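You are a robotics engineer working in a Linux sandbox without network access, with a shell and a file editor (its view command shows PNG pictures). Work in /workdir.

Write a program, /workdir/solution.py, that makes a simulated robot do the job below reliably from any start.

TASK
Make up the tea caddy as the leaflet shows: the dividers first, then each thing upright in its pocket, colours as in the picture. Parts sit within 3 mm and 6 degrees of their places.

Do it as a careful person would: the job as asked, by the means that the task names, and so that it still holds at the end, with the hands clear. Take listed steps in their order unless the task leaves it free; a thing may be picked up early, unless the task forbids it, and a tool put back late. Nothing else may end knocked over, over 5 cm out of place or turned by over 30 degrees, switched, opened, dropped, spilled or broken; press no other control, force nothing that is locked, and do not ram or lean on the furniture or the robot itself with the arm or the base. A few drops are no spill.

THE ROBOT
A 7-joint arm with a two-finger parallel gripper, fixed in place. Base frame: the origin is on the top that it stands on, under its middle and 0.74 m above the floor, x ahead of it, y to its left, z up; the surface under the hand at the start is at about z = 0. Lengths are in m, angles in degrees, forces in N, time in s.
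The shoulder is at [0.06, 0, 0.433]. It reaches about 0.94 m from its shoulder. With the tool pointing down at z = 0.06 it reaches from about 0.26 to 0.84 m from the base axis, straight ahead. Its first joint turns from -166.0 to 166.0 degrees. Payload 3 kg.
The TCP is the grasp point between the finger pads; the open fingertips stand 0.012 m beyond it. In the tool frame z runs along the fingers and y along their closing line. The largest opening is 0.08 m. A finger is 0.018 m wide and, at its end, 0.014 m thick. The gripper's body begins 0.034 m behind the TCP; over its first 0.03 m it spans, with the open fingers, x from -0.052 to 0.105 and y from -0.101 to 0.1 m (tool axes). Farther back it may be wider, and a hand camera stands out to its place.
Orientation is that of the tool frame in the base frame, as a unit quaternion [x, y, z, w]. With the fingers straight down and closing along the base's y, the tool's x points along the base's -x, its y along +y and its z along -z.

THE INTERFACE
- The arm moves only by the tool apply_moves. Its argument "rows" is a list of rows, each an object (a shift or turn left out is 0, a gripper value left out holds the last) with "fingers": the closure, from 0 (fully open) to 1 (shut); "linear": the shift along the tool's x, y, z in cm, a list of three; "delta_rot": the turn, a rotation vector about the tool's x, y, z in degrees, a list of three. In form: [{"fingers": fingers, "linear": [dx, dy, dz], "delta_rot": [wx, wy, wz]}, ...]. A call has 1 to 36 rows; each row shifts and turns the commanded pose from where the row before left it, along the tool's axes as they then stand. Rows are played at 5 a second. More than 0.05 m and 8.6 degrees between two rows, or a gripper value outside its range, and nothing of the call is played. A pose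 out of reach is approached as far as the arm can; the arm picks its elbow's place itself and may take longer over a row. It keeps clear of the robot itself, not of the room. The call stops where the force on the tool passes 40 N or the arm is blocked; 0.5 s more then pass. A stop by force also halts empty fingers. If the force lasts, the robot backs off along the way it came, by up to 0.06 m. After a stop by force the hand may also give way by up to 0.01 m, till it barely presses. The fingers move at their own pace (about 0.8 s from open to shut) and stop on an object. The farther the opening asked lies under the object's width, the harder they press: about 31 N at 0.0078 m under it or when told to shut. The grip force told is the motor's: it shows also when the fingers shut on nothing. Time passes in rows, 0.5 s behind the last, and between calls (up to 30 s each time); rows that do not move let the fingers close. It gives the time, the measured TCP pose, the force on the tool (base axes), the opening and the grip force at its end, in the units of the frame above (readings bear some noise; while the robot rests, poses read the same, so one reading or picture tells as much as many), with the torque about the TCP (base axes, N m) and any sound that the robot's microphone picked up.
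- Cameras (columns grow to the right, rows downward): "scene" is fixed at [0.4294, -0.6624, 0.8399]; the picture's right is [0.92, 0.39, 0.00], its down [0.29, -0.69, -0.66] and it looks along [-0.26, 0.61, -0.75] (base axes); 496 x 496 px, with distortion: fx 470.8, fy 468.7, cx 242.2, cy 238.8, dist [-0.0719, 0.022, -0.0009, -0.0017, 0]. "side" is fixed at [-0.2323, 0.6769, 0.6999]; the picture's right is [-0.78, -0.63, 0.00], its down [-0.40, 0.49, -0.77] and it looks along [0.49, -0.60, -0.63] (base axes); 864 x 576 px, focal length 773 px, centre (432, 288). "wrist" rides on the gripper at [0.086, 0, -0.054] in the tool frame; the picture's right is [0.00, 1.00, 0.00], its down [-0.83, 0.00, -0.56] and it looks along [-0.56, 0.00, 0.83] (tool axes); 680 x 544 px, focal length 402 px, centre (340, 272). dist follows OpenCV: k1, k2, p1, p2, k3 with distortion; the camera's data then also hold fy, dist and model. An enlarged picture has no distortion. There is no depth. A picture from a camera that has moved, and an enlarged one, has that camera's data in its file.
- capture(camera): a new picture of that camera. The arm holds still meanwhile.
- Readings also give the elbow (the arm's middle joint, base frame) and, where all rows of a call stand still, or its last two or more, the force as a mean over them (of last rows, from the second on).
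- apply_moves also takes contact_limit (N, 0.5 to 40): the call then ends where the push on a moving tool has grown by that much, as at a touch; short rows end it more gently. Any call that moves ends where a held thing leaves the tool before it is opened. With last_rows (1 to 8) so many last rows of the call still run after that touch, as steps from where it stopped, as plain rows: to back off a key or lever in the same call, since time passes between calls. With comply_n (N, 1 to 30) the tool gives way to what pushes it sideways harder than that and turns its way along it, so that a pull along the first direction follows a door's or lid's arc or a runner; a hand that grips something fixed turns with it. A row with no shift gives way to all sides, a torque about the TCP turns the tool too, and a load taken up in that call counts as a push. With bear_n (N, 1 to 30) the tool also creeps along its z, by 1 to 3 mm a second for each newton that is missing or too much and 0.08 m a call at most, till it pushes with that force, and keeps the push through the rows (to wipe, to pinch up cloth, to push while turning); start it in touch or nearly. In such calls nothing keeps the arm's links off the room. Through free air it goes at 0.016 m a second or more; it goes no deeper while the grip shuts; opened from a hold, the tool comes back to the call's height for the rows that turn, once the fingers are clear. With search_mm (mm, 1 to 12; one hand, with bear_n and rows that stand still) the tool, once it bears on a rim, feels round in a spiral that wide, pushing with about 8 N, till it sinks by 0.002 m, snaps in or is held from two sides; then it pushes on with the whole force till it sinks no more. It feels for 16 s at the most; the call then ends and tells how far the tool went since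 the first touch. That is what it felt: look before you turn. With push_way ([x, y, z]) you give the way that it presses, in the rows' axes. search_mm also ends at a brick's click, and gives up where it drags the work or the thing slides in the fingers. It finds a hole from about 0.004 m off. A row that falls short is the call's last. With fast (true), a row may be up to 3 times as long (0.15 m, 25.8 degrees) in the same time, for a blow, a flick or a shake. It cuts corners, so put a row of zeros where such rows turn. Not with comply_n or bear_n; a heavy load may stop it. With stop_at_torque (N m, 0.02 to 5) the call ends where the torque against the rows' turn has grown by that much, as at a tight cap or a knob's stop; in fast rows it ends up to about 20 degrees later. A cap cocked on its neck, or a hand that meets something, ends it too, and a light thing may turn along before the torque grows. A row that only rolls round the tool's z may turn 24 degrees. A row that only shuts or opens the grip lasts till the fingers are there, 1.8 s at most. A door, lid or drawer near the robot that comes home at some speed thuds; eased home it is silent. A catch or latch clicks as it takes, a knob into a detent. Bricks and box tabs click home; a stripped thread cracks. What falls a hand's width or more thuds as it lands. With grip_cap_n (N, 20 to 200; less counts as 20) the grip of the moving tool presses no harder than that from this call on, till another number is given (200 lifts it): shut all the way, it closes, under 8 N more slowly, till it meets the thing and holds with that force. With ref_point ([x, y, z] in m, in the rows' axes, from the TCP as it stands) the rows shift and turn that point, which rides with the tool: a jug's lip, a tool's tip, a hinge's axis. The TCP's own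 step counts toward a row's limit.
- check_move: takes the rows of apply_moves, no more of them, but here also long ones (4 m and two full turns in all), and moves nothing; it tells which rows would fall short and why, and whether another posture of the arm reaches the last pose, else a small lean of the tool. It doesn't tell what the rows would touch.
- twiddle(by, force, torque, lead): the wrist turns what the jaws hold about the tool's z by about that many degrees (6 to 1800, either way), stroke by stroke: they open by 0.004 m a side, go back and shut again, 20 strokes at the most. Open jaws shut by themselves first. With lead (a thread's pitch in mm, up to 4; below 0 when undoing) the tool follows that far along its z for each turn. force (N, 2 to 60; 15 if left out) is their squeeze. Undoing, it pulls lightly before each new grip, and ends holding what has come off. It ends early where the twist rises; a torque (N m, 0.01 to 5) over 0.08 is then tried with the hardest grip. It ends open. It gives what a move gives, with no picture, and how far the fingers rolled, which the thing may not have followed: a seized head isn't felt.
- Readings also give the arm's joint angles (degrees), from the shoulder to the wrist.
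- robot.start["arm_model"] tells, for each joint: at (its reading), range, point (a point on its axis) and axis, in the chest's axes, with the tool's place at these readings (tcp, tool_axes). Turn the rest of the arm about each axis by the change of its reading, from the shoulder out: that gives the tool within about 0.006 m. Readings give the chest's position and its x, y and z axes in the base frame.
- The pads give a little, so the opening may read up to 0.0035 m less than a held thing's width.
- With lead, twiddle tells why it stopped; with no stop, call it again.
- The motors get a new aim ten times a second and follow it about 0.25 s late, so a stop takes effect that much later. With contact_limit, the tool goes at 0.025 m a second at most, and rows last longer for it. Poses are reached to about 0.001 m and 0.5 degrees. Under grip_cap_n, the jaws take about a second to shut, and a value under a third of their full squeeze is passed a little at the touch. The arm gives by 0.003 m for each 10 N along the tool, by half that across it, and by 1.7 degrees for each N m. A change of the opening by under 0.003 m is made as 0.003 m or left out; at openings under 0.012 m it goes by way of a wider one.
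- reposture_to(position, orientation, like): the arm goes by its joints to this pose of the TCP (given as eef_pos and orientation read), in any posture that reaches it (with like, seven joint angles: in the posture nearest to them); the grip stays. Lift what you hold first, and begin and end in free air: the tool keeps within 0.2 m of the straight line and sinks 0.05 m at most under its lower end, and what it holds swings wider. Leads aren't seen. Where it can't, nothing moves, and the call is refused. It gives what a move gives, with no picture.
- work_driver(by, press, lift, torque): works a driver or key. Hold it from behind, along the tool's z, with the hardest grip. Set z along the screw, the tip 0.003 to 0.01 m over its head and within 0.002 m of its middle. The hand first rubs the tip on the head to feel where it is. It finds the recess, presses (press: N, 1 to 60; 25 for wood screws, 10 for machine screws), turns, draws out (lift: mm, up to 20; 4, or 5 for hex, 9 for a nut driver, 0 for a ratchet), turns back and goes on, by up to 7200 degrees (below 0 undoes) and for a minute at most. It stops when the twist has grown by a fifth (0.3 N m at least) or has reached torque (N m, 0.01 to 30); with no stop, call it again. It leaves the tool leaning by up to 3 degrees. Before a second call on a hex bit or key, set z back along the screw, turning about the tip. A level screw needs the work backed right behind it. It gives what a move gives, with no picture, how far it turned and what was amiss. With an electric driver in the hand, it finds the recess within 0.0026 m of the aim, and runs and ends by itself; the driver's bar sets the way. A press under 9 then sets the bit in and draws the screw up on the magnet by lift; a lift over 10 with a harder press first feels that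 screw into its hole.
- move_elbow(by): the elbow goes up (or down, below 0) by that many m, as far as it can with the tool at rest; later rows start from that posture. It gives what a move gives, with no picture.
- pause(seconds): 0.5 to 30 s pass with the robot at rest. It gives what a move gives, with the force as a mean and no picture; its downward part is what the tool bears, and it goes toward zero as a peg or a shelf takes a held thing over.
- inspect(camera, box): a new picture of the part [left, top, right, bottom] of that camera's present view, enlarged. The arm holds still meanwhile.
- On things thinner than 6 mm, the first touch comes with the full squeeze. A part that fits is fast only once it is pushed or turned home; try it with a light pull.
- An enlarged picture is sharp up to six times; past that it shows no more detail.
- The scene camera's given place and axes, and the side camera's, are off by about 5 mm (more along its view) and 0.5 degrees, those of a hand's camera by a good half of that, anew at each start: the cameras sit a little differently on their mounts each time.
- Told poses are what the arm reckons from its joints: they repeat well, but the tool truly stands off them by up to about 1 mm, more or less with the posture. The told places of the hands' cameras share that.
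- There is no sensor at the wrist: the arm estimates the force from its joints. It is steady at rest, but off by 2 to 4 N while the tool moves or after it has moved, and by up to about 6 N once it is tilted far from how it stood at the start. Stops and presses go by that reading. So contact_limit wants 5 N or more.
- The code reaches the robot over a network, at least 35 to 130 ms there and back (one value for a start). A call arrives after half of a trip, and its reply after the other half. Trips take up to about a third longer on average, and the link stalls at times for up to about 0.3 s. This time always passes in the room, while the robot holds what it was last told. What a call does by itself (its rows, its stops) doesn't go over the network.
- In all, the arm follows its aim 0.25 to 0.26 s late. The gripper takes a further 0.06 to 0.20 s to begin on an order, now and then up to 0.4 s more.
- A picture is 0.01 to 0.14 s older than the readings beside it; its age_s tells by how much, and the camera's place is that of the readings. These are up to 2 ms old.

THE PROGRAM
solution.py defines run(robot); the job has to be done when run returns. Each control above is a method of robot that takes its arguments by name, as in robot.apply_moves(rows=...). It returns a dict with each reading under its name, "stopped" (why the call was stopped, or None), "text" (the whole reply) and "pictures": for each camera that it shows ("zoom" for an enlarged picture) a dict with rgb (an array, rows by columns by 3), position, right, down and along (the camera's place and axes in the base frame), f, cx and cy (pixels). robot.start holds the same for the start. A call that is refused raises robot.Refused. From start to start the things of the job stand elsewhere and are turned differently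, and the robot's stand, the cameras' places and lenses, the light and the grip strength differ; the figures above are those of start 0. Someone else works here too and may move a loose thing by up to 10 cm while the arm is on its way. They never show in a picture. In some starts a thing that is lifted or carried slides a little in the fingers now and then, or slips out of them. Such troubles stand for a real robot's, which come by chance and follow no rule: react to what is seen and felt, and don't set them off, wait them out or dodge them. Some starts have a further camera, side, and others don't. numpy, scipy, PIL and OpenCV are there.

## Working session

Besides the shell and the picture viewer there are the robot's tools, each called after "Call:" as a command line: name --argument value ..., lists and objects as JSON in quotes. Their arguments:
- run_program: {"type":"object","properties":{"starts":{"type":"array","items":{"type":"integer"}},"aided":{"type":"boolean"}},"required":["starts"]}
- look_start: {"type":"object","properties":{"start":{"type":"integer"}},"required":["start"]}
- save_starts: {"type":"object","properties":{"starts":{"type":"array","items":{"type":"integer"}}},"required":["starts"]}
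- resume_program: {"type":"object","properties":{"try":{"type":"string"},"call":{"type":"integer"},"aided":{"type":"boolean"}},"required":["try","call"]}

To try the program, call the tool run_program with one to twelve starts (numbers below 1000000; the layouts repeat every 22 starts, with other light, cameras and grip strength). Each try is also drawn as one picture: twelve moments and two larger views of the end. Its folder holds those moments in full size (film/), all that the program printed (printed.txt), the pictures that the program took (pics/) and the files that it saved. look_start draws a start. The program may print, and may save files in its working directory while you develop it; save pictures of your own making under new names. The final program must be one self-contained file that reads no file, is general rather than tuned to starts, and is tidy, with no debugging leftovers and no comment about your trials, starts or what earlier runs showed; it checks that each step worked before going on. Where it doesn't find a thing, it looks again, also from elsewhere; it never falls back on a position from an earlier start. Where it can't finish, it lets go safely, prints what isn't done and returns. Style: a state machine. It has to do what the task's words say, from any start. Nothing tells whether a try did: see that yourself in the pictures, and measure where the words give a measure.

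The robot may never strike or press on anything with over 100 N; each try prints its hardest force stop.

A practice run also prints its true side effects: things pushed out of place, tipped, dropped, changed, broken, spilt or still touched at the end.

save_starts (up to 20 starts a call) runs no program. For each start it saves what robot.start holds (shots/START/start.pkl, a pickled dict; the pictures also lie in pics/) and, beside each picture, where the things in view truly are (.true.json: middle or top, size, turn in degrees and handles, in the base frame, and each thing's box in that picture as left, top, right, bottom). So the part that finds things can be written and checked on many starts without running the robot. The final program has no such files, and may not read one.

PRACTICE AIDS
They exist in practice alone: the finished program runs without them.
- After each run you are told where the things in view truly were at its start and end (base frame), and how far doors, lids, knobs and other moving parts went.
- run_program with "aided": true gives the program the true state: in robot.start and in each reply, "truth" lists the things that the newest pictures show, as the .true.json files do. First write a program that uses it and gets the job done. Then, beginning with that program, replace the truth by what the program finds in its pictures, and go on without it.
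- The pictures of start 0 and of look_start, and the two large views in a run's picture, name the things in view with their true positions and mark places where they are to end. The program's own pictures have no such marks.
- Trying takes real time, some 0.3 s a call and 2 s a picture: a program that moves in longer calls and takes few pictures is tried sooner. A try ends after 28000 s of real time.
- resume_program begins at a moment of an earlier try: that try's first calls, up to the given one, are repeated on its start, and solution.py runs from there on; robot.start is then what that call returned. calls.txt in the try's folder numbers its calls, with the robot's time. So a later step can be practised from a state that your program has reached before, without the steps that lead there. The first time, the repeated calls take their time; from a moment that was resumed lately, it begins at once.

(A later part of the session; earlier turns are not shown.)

View /workdir/v/a.png

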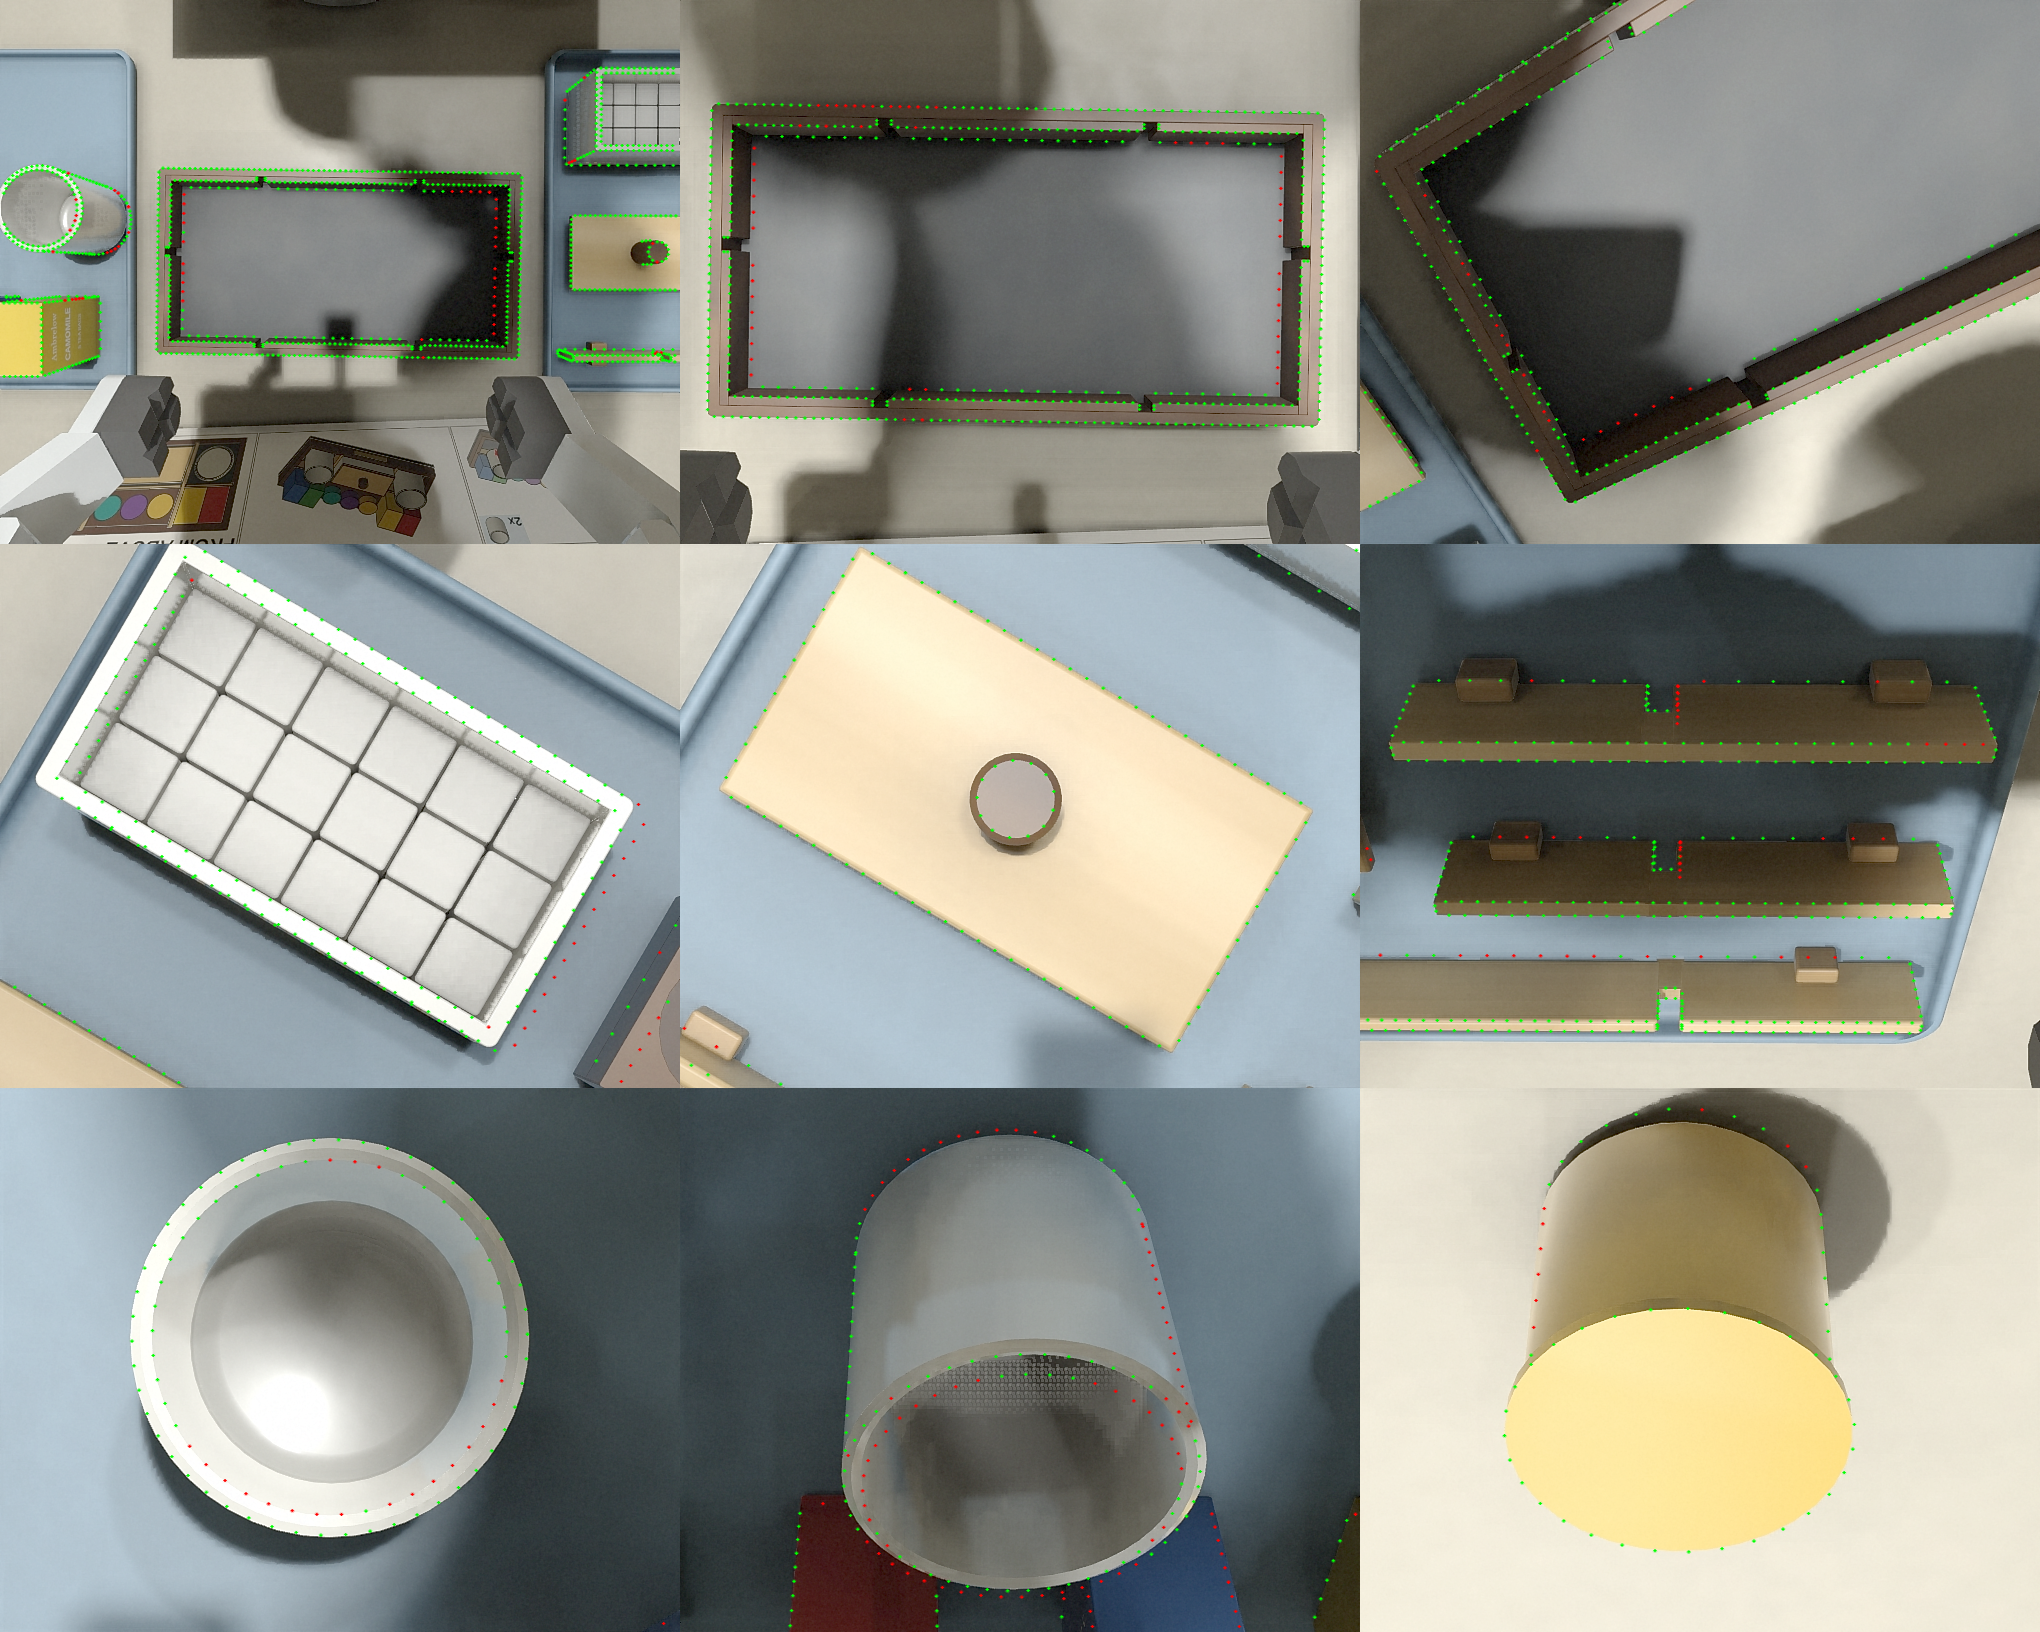

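```bash
cd /workdir && ls && cat build.sh && wc -l src/*.py && cat src/00_head.py src/10_kin.py
```

```text
ba.py
body.py
build.sh
dev.py
devv.py
exp
explib.py
kin.py
lib.py
mont.py
pics
runs
shots
solution.py
src
start0
summ.py
summ.txt
summ2.py
v
#!/bin/bash
# usage: build.sh [exp file]; with an exp file its run() replaces the real one
cd /workdir; cat src/*.py > lib.py; cat lib.py $1 > solution.py; python3 -c "import ast;ast.parse(open('solution.py').read())"
  120 src/00_head.py
  124 src/10_kin.py
  121 src/20_shapes.py
  167 src/30_vision.py
  532 total
"""Makes up the tea caddy as its leaflet shows.

Things are found and measured in the pictures of the hand camera, by fitting
the edges of their shapes.  A state machine takes each of them through
locate, grasp, carry, insert and verify.  Lengths are in m, angles in degrees.
"""
from dataclasses import dataclass, field, replace

import cv2
import numpy as np
from scipy import ndimage
from scipy.spatial.transform import Rotation

MM = 0.001
X, Y, Z = np.eye(3)


# ---------------------------------------------------------------- geometry

def turn(axis, degrees):
    """Rotation matrices about the x (0), y (1) or z (2) axis."""
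    angle = np.radians(np.asarray(degrees, float))
    i, j = (axis + 1) % 3, (axis + 2) % 3
    out = np.zeros(angle.shape + (3, 3))
    out[..., axis, axis] = 1
    out[..., i, i] = out[..., j, j] = np.cos(angle)
    out[..., j, i] = np.sin(angle)
    out[..., i, j] = -np.sin(angle)
    return out


def frame(position=(0, 0, 0), rotation=np.eye(3)):
    out = np.eye(4)
    out[:3, :3], out[:3, 3] = rotation, position
    return out


def flat(x, y, z, yaw=0.0):
    return frame((x, y, z), turn(2, yaw))


def twist(six):
    """The frame of a shift and a rotation vector (radians)."""
    return frame(six[:3], Rotation.from_rotvec(six[3:]).as_matrix())


def inverse(pose):
    return frame(-pose[:3, :3].T @ pose[:3, 3], pose[:3, :3].T)


def moved(pose, points):
    return np.asarray(points) @ pose[:3, :3].T + pose[:3, 3]


def shifted(pose, offset):
    return frame(pose[:3, 3] + offset, pose[:3, :3])


def yaw_of(pose):
    return np.degrees(np.arctan2(pose[1, 0], pose[0, 0]))


def tilt_of(pose):
    return np.degrees(np.arccos(np.clip(pose[2, 2], -1, 1)))


def wrapped(degrees, period=360.0):
    return (degrees + period / 2) % period - period / 2


def distance(a, b):
    """Shift and turn between two poses."""
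    cosine = (np.trace(a[:3, :3].T @ b[:3, :3]) - 1) / 2
    return np.linalg.norm(a[:3, 3] - b[:3, 3]), np.degrees(np.arccos(np.clip(cosine, -1, 1)))


def unit(vectors):
    return vectors / np.maximum(np.linalg.norm(vectors, axis=-1, keepdims=True), 1e-12)


def lattice(*axes):
    return np.stack(np.meshgrid(*axes, indexing="ij"), -1).reshape(-1, len(axes))


def pointing_down(position, yaw, lean=0.0):
    """A tool pose; at yaw 0 the camera is on the -x side, and a lean raises it."""
    return frame(position, turn(2, yaw) @ turn(1, 180 + lean))


@dataclass
class Solid:
    """A box, or a cylinder about its z axis, to keep clear of."""
    pose: np.ndarray
    half: tuple
    round: bool = False

    def gap(self, points):
        local = (points - self.pose[:3, 3]) @ self.pose[:3, :3]
        if self.round:
            over = np.stack([np.hypot(local[..., 0], local[..., 1]) - self.half[0],
                             np.abs(local[..., 2]) - self.half[2]], -1)
        else:
            over = np.abs(local) - self.half
        return np.linalg.norm(np.maximum(over, 0), axis=-1) + np.minimum(over.max(-1), 0)


def least_gap(solids, points):
    gap = np.full(points.shape[:-1], 1.0)
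    for solid in solids:
        gap = np.minimum(gap, solid.gap(points))
    return gap


def box_points(low, high, step):
    """Points all over the faces of a box."""
    axes = [np.linspace(a, b, max(2, int(np.ceil((b - a) / step)) + 1)) for a, b in zip(low, high)]
    points = lattice(*axes)
    return points[(np.isclose(points, low) | np.isclose(points, high)).any(1)]


# -------------------------------------------------------------- kinematics

SHOULDER = np.array([0.06, 0.0, 0.433])
UPPER_ARM = np.array([0.0825, 0.0, 0.316])
FOREARM = np.array([-0.0825, 0.0, 0.384])
WRIST_TO_TCP = np.array([-0.088, 0.0, 0.207])
JOINT_RANGE = np.array([[-164, 164], [-99, 99], [-164, 164], [6, 174],
                        [-164, 164], [-33, 179], [-209, 119]], float)
CAMERA_AT = np.array([0.086, 0.0, -0.054])
CAMERA_LEAN = 34.0
FINGERTIP = 0.012
FINGER_WIDTH = 0.018
FINGER_THICKNESS = 0.014
WIDEST = 0.08

HAND_BODY = np.vstack([box_points((-0.034, -0.101, -0.105), (0.034, 0.101, -0.034), 0.024),
                       box_points((-0.052, -0.05, -0.105), (-0.034, 0.05, -0.034), 0.035),
                       box_points((0.06, -0.026, -0.09), (0.108, 0.026, -0.034), 0.026)])
STAND = Solid(flat(-0.02, 0.043, 0.075), (0.172, 0.175, 0.027))
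TRUNK = [Solid(flat(0.02, 0.0, 0.17), (0.115, 0.095, 0.07)),
         Solid(flat(0.06, 0.0, 0.3), (0.075, 0.075, 0.2), round=True),
         Solid(flat(0.06, 0.0, 0.433), (0.125, 0.125, 0.065), round=True)]
MAST = Solid(flat(-0.14, 0.16, 0.8), (0.045, 0.045, 0.7), round=True)


class Postures:
    """Where the arm's parts are at each row of joint angles."""

    def __init__(self, joints):
        q = self.joints = np.atleast_2d(np.asarray(joints, float))
        frames, rotation = [], np.eye(3)
        for index in range(7):
            rotation = rotation @ turn(1 if index % 2 else 2, q[:, index])
            frames.append(rotation)
        self.frames = frames
        self.elbow = SHOULDER + frames[2] @ UPPER_ARM
        self.wrist = self.elbow + frames[3] @ FOREARM
        self.tcp = self.wrist + frames[5] @ WRIST_TO_TCP
        self.rotation = frames[6]

    def pose(self, row=0):
        return frame(self.tcp[row], self.rotation[row])

    def on_tool(self, points):
        return self.tcp[:, None] + points @ self.rotation.transpose(0, 2, 1)

    def jacobian(self):
        axes = np.stack([f[:, :, 1 if i % 2 else 2] for i, f in enumerate(self.frames)], 1)
        shoulder = np.broadcast_to(SHOULDER, self.tcp.shape)
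        pivots = np.stack([shoulder] * 3 + [self.elbow, self.wrist, self.wrist, self.tcp], 1)
        return np.concatenate([np.cross(axes, self.tcp[:, None] - pivots), axes], 2).transpose(0, 2, 1)

    def slack(self):
        """How many degrees each posture is from the end of a joint's range."""
        return np.minimum(self.joints - JOINT_RANGE[:, 0], JOINT_RANGE[:, 1] - self.joints).min(1)

    def link_gap(self, solids):
        """The room that the links leave to the solids and to the robot itself."""
        forearm = self.elbow[:, None] + np.linspace(0, 1, 6)[:, None] * (self.wrist - self.elbow)[:, None]
        flange = self.on_tool(np.outer([-0.14, -0.19, -0.24], Z))
        links = np.concatenate([forearm, flange], 1)
        outer = least_gap(solids + [STAND, MAST], links).min(1) - 0.075
        inner = least_gap(TRUNK, links[:, 4:]).min(1) - 0.06
        return np.minimum(outer, inner)


def inverse_kinematics(pose, step=8.0):
    """Joint angles that reach a tool pose, for a grid of values of the last joint."""
    q7 = np.arange(JOINT_RANGE[6, 0], JOINT_RANGE[6, 1], step)
    link6 = pose[:3, :3] @ turn(2, -q7)
    reach = pose[:3, 3] - link6 @ WRIST_TO_TCP - SHOULDER
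    upper, fore = np.linalg.norm(UPPER_ARM), np.linalg.norm(FOREARM)
    bend = np.arctan2(UPPER_ARM[0], UPPER_ARM[2]) - np.arctan2(FOREARM[0], FOREARM[2])
    found = []
    with np.errstate(invalid="ignore"):
        q4 = np.degrees(np.arccos(((reach ** 2).sum(1) - upper ** 2 - fore ** 2) / (2 * upper * fore)) + bend)
        in4 = turn(1, -q4) @ UPPER_ARM + FOREARM
        in6 = np.einsum("nij,ni->nj", link6, reach)
        spread = np.arccos(in4[:, 2] / np.hypot(in6[:, 0], in6[:, 2]))
        for side in (1, -1):
            q6 = np.degrees(np.arctan2(-in6[:, 0], in6[:, 2]) + side * spread)
            in5 = np.einsum("nij,nj->ni", turn(1, q6), in6)
            q5 = np.degrees(np.arctan2(in4[:, 1], in4[:, 0]) - np.arctan2(in5[:, 1], in5[:, 0]))
            link3 = link6 @ turn(1, -q6) @ turn(2, -q5) @ turn(1, -q4)
            for way in (1, -1):
                q1 = np.degrees(np.arctan2(way * link3[:, 1, 2], way * link3[:, 0, 2]))
                q2 = np.degrees(way * np.arccos(link3[:, 2, 2]))
                q3 = np.degrees(np.arctan2(way * link3[:, 2, 1], -way * link3[:, 2, 0]))
                found.append(np.stack([q1, q2, q3, q4, wrapped(q5), wrapped(q6), q7], 1))
        joints = np.vstack(found)
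        return joints[((joints > JOINT_RANGE[:, 0]) & (joints < JOINT_RANGE[:, 1])).all(1)]


def followed(joints, goal, steps=6):
    """Where these postures end if the tool goes straight to a pose by least joint motion."""
    joints = np.array(joints, float)
    for left in list(range(steps, 0, -1)) + [1]:
        now = Postures(joints)
        spin = Rotation.from_matrix(goal[:3, :3] @ now.rotation.transpose(0, 2, 1)).as_rotvec()
        error = np.hstack([goal[:3, 3] - now.tcp, spin]) / left
        jacobian = now.jacobian()
        normal = jacobian @ jacobian.transpose(0, 2, 1) + 1e-5 * np.eye(6)
        joints += np.degrees(np.einsum("nij,ni->nj", jacobian, np.linalg.solve(normal, error[..., None])[..., 0]))
    return joints


def good_postures(poses, solids):
    """Postures for the first pose from which the others can be followed, each with its cost."""
    joints = inverse_kinematics(poses[0])
    cost, now = np.zeros(len(joints)), joints
    for index, pose in enumerate(poses):
        if not len(joints):
            break
        now = followed(now, pose) if index else now
        arm = Postures(now)
        slack, gap = arm.slack(), arm.link_gap(solids)
        weakest = np.linalg.svd(arm.jacobian(), compute_uv=False)[:, -1]
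        cost = np.maximum(cost, 12 * np.maximum(22 - slack, 0) + 3000 * np.maximum(0.04 - gap, 0)
                          + 3000 * np.maximum(0.05 - weakest, 0) + 600 * np.maximum(0.58 - arm.elbow[:, 2], 0))
        keep = (slack > 3) & (gap > 0.005) & (np.abs(arm.tcp - pose[:3, 3]).max(1) < 2 * MM)
        joints, now, cost = joints[keep], now[keep], cost[keep]
    return joints, cost
```

```bash
cd /workdir && cat src/20_shapes.py src/30_vision.py && cat dev.py devv.py
```

```text
# ------------------------------------------------------------------ shapes

class Shape:
    """The edges and the bulk of a thing, given in mm from the middle of its foot."""

    def __init__(self, size, period):
        self.size = np.array(size) * MM
        self.period = period
        self.points, self.tangents = np.empty((0, 3)), np.empty((0, 3))
        self.lengths = np.empty(0)
        self.barrels, self.solids = [], []

    def add(self, points, tangents, length):
        self.points = np.vstack([self.points, points * MM])
        self.tangents = np.vstack([self.tangents, tangents])
        self.lengths = np.r_[self.lengths, np.full(len(points), length * MM)]
        return self

    def line(self, start, end, step=4.0):
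        start, span = np.array(start, float), np.subtract(end, start)
        length = np.linalg.norm(span)
        count = max(2, round(length / step))
        points = start + np.outer((np.arange(count) + 0.75) / (count + 0.5), span)
        return self.add(points, np.tile(span / length, (count, 1)), length / count)

    def outline(self, length, width, z, step=4.0):
        corners = [(-length / 2, -width / 2, z), (length / 2, -width / 2, z),
                   (length / 2, width / 2, z), (-length / 2, width / 2, z)]
        for index in range(4):
            self.line(corners[index - 1], corners[index], step)
        return self

    def ring(self, diameter, z, x=0.0):
        count = round(np.pi * diameter / 3.5)
        turns = turn(2, np.arange(count) * 360 / count)
        return self.add(turns @ X * diameter / 2 + (x, 0, z), turns @ Y, np.pi * diameter / count)

    def bulk(self, low, high):
        low, high = np.minimum(low, high) * MM, np.maximum(low, high) * MM
        self.solids.append(Solid(frame((low + high) / 2), (high - low) / 2))
        return self

    def box(self, length, width, foot, top, step=4.0):
        self.outline(length, width, top, step).outline(length, width, foot, 2 * step)
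        for x, y in lattice([-length / 2, length / 2], [-width / 2, width / 2]):
            self.line((x, y, foot), (x, y, top), step)
        return self

    def barrel(self, diameter, foot, top):
        self.barrels.append((diameter / 2 * MM, foot * MM, top * MM))
        half = np.array([diameter, diameter, top - foot]) / 2 * MM
        self.solids.append(Solid(frame((0, 0, (foot + top) / 2 * MM)), half, round=True))
        return self

    def walls(self, outer, inner, floor, top):
        """The bulk of an open box."""
        for side in (-0.5, 0.5):
            self.bulk((side * inner[0], -outer[1] / 2, 0), (side * outer[0], outer[1] / 2, top))
            self.bulk((-outer[0] / 2, side * inner[1], 0), (outer[0] / 2, side * outer[1], top))
        return self.bulk((-outer[0] / 2, -outer[1] / 2, 0), (outer[0] / 2, outer[1] / 2, floor))


SLOT_X, SLOT_Y, SLOT_WIDTH = 58.5, 7.0, 6.4
CADDY_FLOOR, CADDY_RIM = 7.0, 32.0
HOLE_PITCH, HOLE_FLOOR = 35.0, 20.0


def caddy_shape():
    """Its x runs to the right and its y to the back, seen from the brass plate."""
    shape = Shape((268, 137, CADDY_RIM), 360).box(268, 137, 0, CADDY_RIM)
    shape.walls((268, 137), (250, 119), CADDY_FLOOR, CADDY_RIM)
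    half = SLOT_WIDTH / 2
    for side in (-1, 1):
        for z, step in ((CADDY_RIM, 4), (CADDY_FLOOR, 8)):
            for a, b in ((-125, -SLOT_X - half), (-SLOT_X + half, SLOT_X - half), (SLOT_X + half, 125)):
                shape.line((a, side * 59.5, z), (b, side * 59.5, z), step)
            for a, b in ((-59.5, SLOT_Y - half), (SLOT_Y + half, 59.5)):
                shape.line((side * 125, a, z), (side * 125, b, z), step)
        for cheek in (-half, half):
            shape.line((side * 125, SLOT_Y + cheek, CADDY_RIM), (side * 129, SLOT_Y + cheek, CADDY_RIM))
            for x in (-SLOT_X + cheek, SLOT_X + cheek):
                shape.line((x, side * 59.5, CADDY_RIM), (x, side * 63.5, CADDY_RIM))
    return shape


def divider_shape(length, notches, notched_top):
    shape = Shape((length, 5, 22), 180 if notched_top else 360)
    cut, plain = (22, 0) if notched_top else (0, 22)
    stops = [-length / 2] + [x + d for x in notches for d in (-3.4, 3.4)] + [length / 2]
    shape.outline(length, 5, plain, 4 if plain else 8)
    for index, (a, b) in enumerate(zip(stops, stops[1:])):
        z = 11 if index % 2 else cut
        shape.bulk((a, -2.5, plain), (b, 2.5, z))
        for y in (-2.5, 2.5):
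            shape.line((a, y, z), (b, y, z), 4 if z else 8)
    for x in stops:
        shape.line((x, -2.5, cut), (x, 2.5, cut))
        for y in (-2.5, 2.5):
            shape.line((x, y, cut), (x, y, plain if abs(x) == length / 2 else 11), 3)
    return shape


def block_shape():
    shape = Shape((109, 48, 34), 180).box(109, 48, 0, 34).bulk((-54.5, -24, 0), (54.5, 24, 34))
    for x in (-HOLE_PITCH, 0, HOLE_PITCH):
        shape.ring(31.5, 34, x)
    return shape


CADDY = caddy_shape()
LONG_DIVIDER = divider_shape(257, (-SLOT_X, SLOT_X), True)
SHORT_DIVIDER = divider_shape(126, (SLOT_Y,), False)
BLOCK = block_shape()
POD = Shape((34, 34, 32.5), 0).ring(34, 32.5).ring(30, 0).barrel(30, 0, 31).barrel(34, 31, 32.5)
CARTON = Shape((31, 48, 64), 180).box(31, 48, 0, 64).bulk((-15.5, -24, 0), (15.5, 24, 64))
POT = Shape((108, 58, 40), 180).box(108, 58, 0, 40).outline(101, 51, 40).walls((108, 58), (101, 51), 27, 40)
LID = (Shape((108, 58, 28), 180).outline(108, 58, 10).bulk((-54, -29, 0), (54, 29, 10))
       .ring(15, 28).barrel(18, 10, 26.5))
CUP = Shape((56, 56, 62), 0).ring(56, 61).ring(50, 62).ring(56, 0).barrel(56, 0, 61)


# ------------------------------------------------------------ edge fitting

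MOUNT = frame(CAMERA_AT, turn(1, -34.2) @ turn(2, 90))


def finger_solids(gap, margin=0.0):
    """The fingers in the tool frame: each has a straight tip and a slanting shank."""
    solids = []
    for side in (-1, 1):
        solids.append(Solid(frame((0, side * (gap + FINGER_THICKNESS) / 2, 0.003)),
                            np.array([0.009, 0.007, 0.009]) + margin))
        solids.append(Solid(frame((0, side * (gap / 2 + 0.0135), -0.021), turn(0, side * 23)),
                            np.array([0.0105, 0.0075, 0.019]) + margin))
    return solids


def placed(pose, solids):
    return [Solid(pose @ solid.pose, solid.half, solid.round) for solid in solids]


def hidden(eye, points, solids):
    """Which points have one of the solids between them and the eye."""
    blocked = np.zeros(len(points), bool)
    for solid in solids:
        back = inverse(solid.pose)
        start = moved(back, eye)
        ray = moved(back, points) - start
        ray[np.abs(ray) < 1e-9] = 1e-9
        half = np.asarray(solid.half) - 0.3 * MM
        low, high = (-half - start) / ray, (half - start) / ray
        enter, leave = np.minimum(low, high).max(1), np.maximum(low, high).min(1)
        if solid.round:
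            square = (ray[:, :2] ** 2).sum(1)
            middle = -(ray[:, :2] @ start[:2]) / square
            reach = np.sqrt(np.maximum(middle ** 2 - (start[:2] @ start[:2] - half[0] ** 2) / square, 0))
            enter, leave = np.maximum(enter, middle - reach), np.minimum(leave, middle + reach)
        blocked |= (enter < leave) & (enter < 1) & (leave > 0)
    return blocked


class View:
    """A picture of the hand camera, with the tool pose that it was taken from."""

    def __init__(self, picture, tool, gap, mount):
        self.image = np.ascontiguousarray(picture["rgb"]).astype(np.float32)
        self.focal = picture["f"]
        self.centre = np.array([picture["cx"], picture["cy"]]) - 0.5
        self.size = np.array(self.image.shape[1::-1])
        self.tool, self.gap, self.mount = tool, gap, mount

    @property
    def camera(self):
        return self.tool @ self.mount

    def project(self, points):
        """Pixels and depths."""
        local = moved(inverse(self.camera), points)
        depth = np.maximum(local[..., 2], 1e-3)
        return self.focal * local[..., :2] / depth[..., None] + self.centre, depth

    def sample(self, pixels, image=None):
        return cv2.remap(self.image if image is None else image, pixels.astype(np.float32), None,
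                         cv2.INTER_LINEAR, borderMode=cv2.BORDER_REPLICATE)

    def sees(self, points, solids=(), margin=1.5 * MM):
        pixels, depth = self.project(points)
        seen = ((pixels > 3) & (pixels < self.size - 4)).all(1) & (depth > 0.02)
        fingers = placed(self.tool, finger_solids(self.gap, margin))
        seen[seen] = ~hidden(self.camera[:3, 3], points[seen], fingers + list(solids))
        return seen


def edges_of(shape, pose, eye):
    """Points, directions and lengths of the edges, with the outlines that barrels show from the eye."""
    points, tangents, lengths = [shape.points], [shape.tangents], [shape.lengths]
    local = moved(inverse(pose), eye)
    away = np.hypot(local[0], local[1])
    for radius, foot, top in shape.barrels:
        heights = np.arange(foot + 3 * MM, top - 2 * MM, 4 * MM)
        if away < 1.3 * radius or not len(heights):
            continue
        for side in (-1, 1):
            angle = np.arctan2(local[1], local[0]) + side * np.arccos(radius / away)
            points.append(radius * np.array([np.cos(angle), np.sin(angle), 0]) + np.outer(heights, Z))
            tangents.append(np.tile(Z, (len(heights), 1)))
            lengths.append(np.full(len(heights), 4 * MM))
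    return moved(pose, np.vstack(points)), np.vstack(tangents) @ pose[:3, :3].T, np.concatenate(lengths)


class Trace:
    """The picture's contrast across each edge point of a shape that a view should show."""

    STEP = 0.5

    def __init__(self, view, shape, pose, others, reach):
        camera = view.camera
        points, tangents, lengths = edges_of(shape, pose, camera[:3, 3])
        seen = view.sees(points, placed(pose, shape.solids) + list(others))
        sight = unit(points - camera[:3, 3])
        plane = np.cross(sight, tangents)
        seen &= np.linalg.norm(plane, axis=1) > 0.3
        self.view, self.points, self.count = view, points[seen], int(seen.sum())
        if not self.count:
            return
        plane, (pixels, depth) = plane[seen], view.project(self.points)
        local = plane @ camera[:3, :3]
        across = unit(local[:, :2])
        self.scale = view.focal / depth
        self.slope = plane / np.linalg.norm(local[:, :2], axis=1, keepdims=True) * self.scale[:, None]
        span = int(np.clip(reach * np.median(self.scale), 3, 70) / self.STEP)
        self.offsets = np.arange(-span, span + 1) * self.STEP
        wide = np.arange(-span - 2, span + 3) * self.STEP
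        line = pixels[:, None] + wide[:, None] * across[:, None]
        along = (across[:, ::-1] * (1, -1) * (0.3 * lengths[seen] * self.scale)[:, None])[:, None]
        profile = sum(view.sample(line + k * along) for k in (-1, -0.5, 0, 0.5, 1)) / 5
        profile = ndimage.gaussian_filter1d(profile, 1.0, axis=1)
        self.step = np.linalg.norm(profile[:, 3:-1] - profile[:, 1:-3], axis=2)
        light = ndimage.uniform_filter1d(profile.mean(2), 9, axis=1)[:, 2:-2]
        contrast = self.step / (light + 18)
        self.evidence = contrast ** 2 / (contrast ** 2 + 0.13 ** 2)
        self.pixels, self.across = pixels, across

    def peaks(self):
        """The places of the contrast's maxima, and how much each is worth."""
        left, middle, right = self.step[:, :-2], self.step[:, 1:-1], self.step[:, 2:]
        top = (middle >= left) & (middle > right)
        between = 0.5 * (left - right) / np.minimum(left - 2 * middle + right, -1e-6)
        rank = middle / np.maximum(ndimage.maximum_filter1d(middle, 11, axis=1), 1e-6)
        return self.offsets[1:-1] + self.STEP * np.where(top, between, 0), self.evidence[:, 1:-1] * top * rank ** 2

    def lever(self, pivot):
        """How the edge points move across their edges when they are shifted, or turned about a pivot."""
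        return np.hstack([self.slope, np.cross(self.points - pivot, self.slope)])

    def support(self):
        """For each edge point, how clearly the picture has an edge right there."""
        places, worth = self.peaks()
        return (worth * np.exp(-0.5 * (places / np.hypot(0.9, 0.5 * MM * self.scale)[:, None]) ** 2)).max(1)


def solve(traces, levers, spread, bias, reach):
    """The parameter changes that bring the edges onto the contrast peaks.

    Each lever tells how a trace's points move with the parameters.  A prior of
    the given spread pulls the parameters toward the bias.  Gives the changes
    and their covariance.
    """
    peaks = [trace.peaks() for trace in traces]
    change = np.zeros(len(spread))
    for width in np.geomspace(reach / 2, 0.25 * MM, 9):
        normal, moment = np.diag(spread ** -2.0), bias * spread ** -2.0
        for trace, lever, (places, worth) in zip(traces, levers, peaks):
            near = np.hypot(0.6, width * trace.scale)[:, None]
            weight = worth * np.exp(-0.5 * ((places - (lever @ change)[:, None]) / near) ** 2)
            rows, best = np.arange(trace.count), weight.argmax(1)
            weighted = lever.T * weight[rows, best] / (0.5 ** 2 + (0.3 * MM * trace.scale) ** 2)
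            normal += weighted @ lever
            moment += weighted @ places[rows, best]
        change = np.linalg.solve(normal, moment)
    return change, np.linalg.inv(normal)


def nudged(pose, six):
    """A pose shifted, and turned about its own origin, in the base axes."""
    return frame(pose[:3, 3] + six[:3], Rotation.from_rotvec(six[3:]).as_matrix() @ pose[:3, :3])


import pickle,json,glob,os,numpy as np,cv2
def load_start(s): return pickle.load(open(f'shots/{s}/start.pkl','rb'))
def truth(s):
    th={}
    for f in glob.glob(f'shots/{s}/pics/*.true.json'):
        for t in json.load(open(f))['things']: th[(t['name'],tuple(t['centre']))]=t
    return list(th.values())
def loadpic(png):
    p=json.load(open(png[:-4]+'.json')); p={k:(np.array(v) if isinstance(v,list) else v) for k,v in p.items()}
    p['rgb']=cv2.imread(png)[...,::-1].copy(); return p
def proj(p,X):
    X=np.asarray(X,float); d=X-p['position']
    z=d@p['along']; x=d@p['right']/z; y=d@p['down']/z
    if 'dist' in p:
        k1,k2,p1,p2,k3=p['dist']; r=x*x+y*y; g=1+k1*r+k2*r*r+k3*r**3
        x,y=x*g+2*p1*x*y+p2*(r+2*x*x),y*g+p1*(r+2*y*y)+2*p2*x*y
    return np.stack([p['f']*x+p['cx'],p.get('fy',p['f'])*y+p['cy']],-1)
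def ray(p,uv):
    x=(uv[0]-p['cx'])/p['f']; y=(uv[1]-p['cy'])/p.get('fy',p['f'])
    if 'dist' in p:
        x,y=cv2.undistortPoints(np.array([[[x,y]]],float),np.eye(3),np.array(p['dist'],float))[0,0]
    d=p['along']+x*p['right']+y*p['down']; return d/np.linalg.norm(d)
def hit(p,uv,z):
    d=ray(p,uv); return p['position']+d*(z-p['position'][2])/d[2]
def tri(obs):
    A=np.zeros((3,3));b=np.zeros(3)
    for p,uv in obs:
        d=ray(p,uv); M=np.eye(3)-np.outer(d,d); A+=M; b+=M@p['position']
    return np.linalg.solve(A,b)
def rect(p,o,ex,ey,w,h,res):
    u,v=np.meshgrid(np.arange(w)*res,np.arange(h)*res)
    X=np.asarray(o)+u[...,None]*np.asarray(ex)+v[...,None]*np.asarray(ey)
    m=(proj(p,X)-0.5).astype(np.float32)
    return cv2.remap(p['rgb'],m[...,0],m[...,1],cv2.INTER_CUBIC)
def grid(ims,cols,name,labels=None):
    ims=[np.ascontiguousarray(i[...,::-1]) for i in ims]
    if labels is not None:
        for i,l in zip(ims,labels): cv2.putText(i,str(l),(4,16),0,0.55,(0,0,255),2)
    while len(ims)%cols: ims.append(ims[0]*0)
    cv2.imwrite(name,np.vstack([np.hstack(ims[i:i+cols]) for i in range(0,len(ims),cols)]))
from dev import *
import dev
from lib import *
np.set_printoptions(precision=2,suppress=True,linewidth=170)
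SH={'tea caddy':CADDY,'long divider':LONG_DIVIDER,'short divider':SHORT_DIVIDER,'pod block':BLOCK,'sugar pot':POT,'sugar pot lid':LID,'tea cup':CUP}
def shape_of(n): return POD if 'coffee' in n else CARTON if 'carton' in n else SH.get(n)
def true_things(T):
    return [[t['name'],shape_of(t['name']),flat(*t['centre'][:2],t['foot_top_z'][0],t['yaw'])] for t in T if shape_of(t['name']) is not None]
def mkview(l,src='cam',mount=MOUNT):
    r,p=l[1],l[2]
    T=frame(r['eef_pos'],Rotation.from_quat(r['orientation']).as_matrix())
    if src=='cam': T=frame(p['position'],Rotation.from_matrix(np.column_stack([p['right'],p['down'],p['along']])).as_matrix())@inverse(MOUNT)
    return View(p,T,r['finger_gap'],mount)
def overlay(v,things,gain=0.6,up=1):
    im=(255*(v.image/255)**gain).astype(np.uint8); im=cv2.resize(im,None,fx=up,fy=up,interpolation=cv2.INTER_CUBIC)
    for i,(n,s,P) in enumerate(things):
        oth=[x for j,(_,s2,P2) in enumerate(things) if j!=i for x in placed(P2,s2.solids)]
        t=Trace(v,s,P,oth,0.002)
        if t.count:
            for (u,w),c in zip(t.pixels,t.support()): cv2.circle(im,(int(((u+.5)*up-.5)*16),int(((w+.5)*up-.5)*16)),16,(0,255,0) if c>0.3 else (255,0,0),-1,cv2.LINE_AA,4)
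    return im
```

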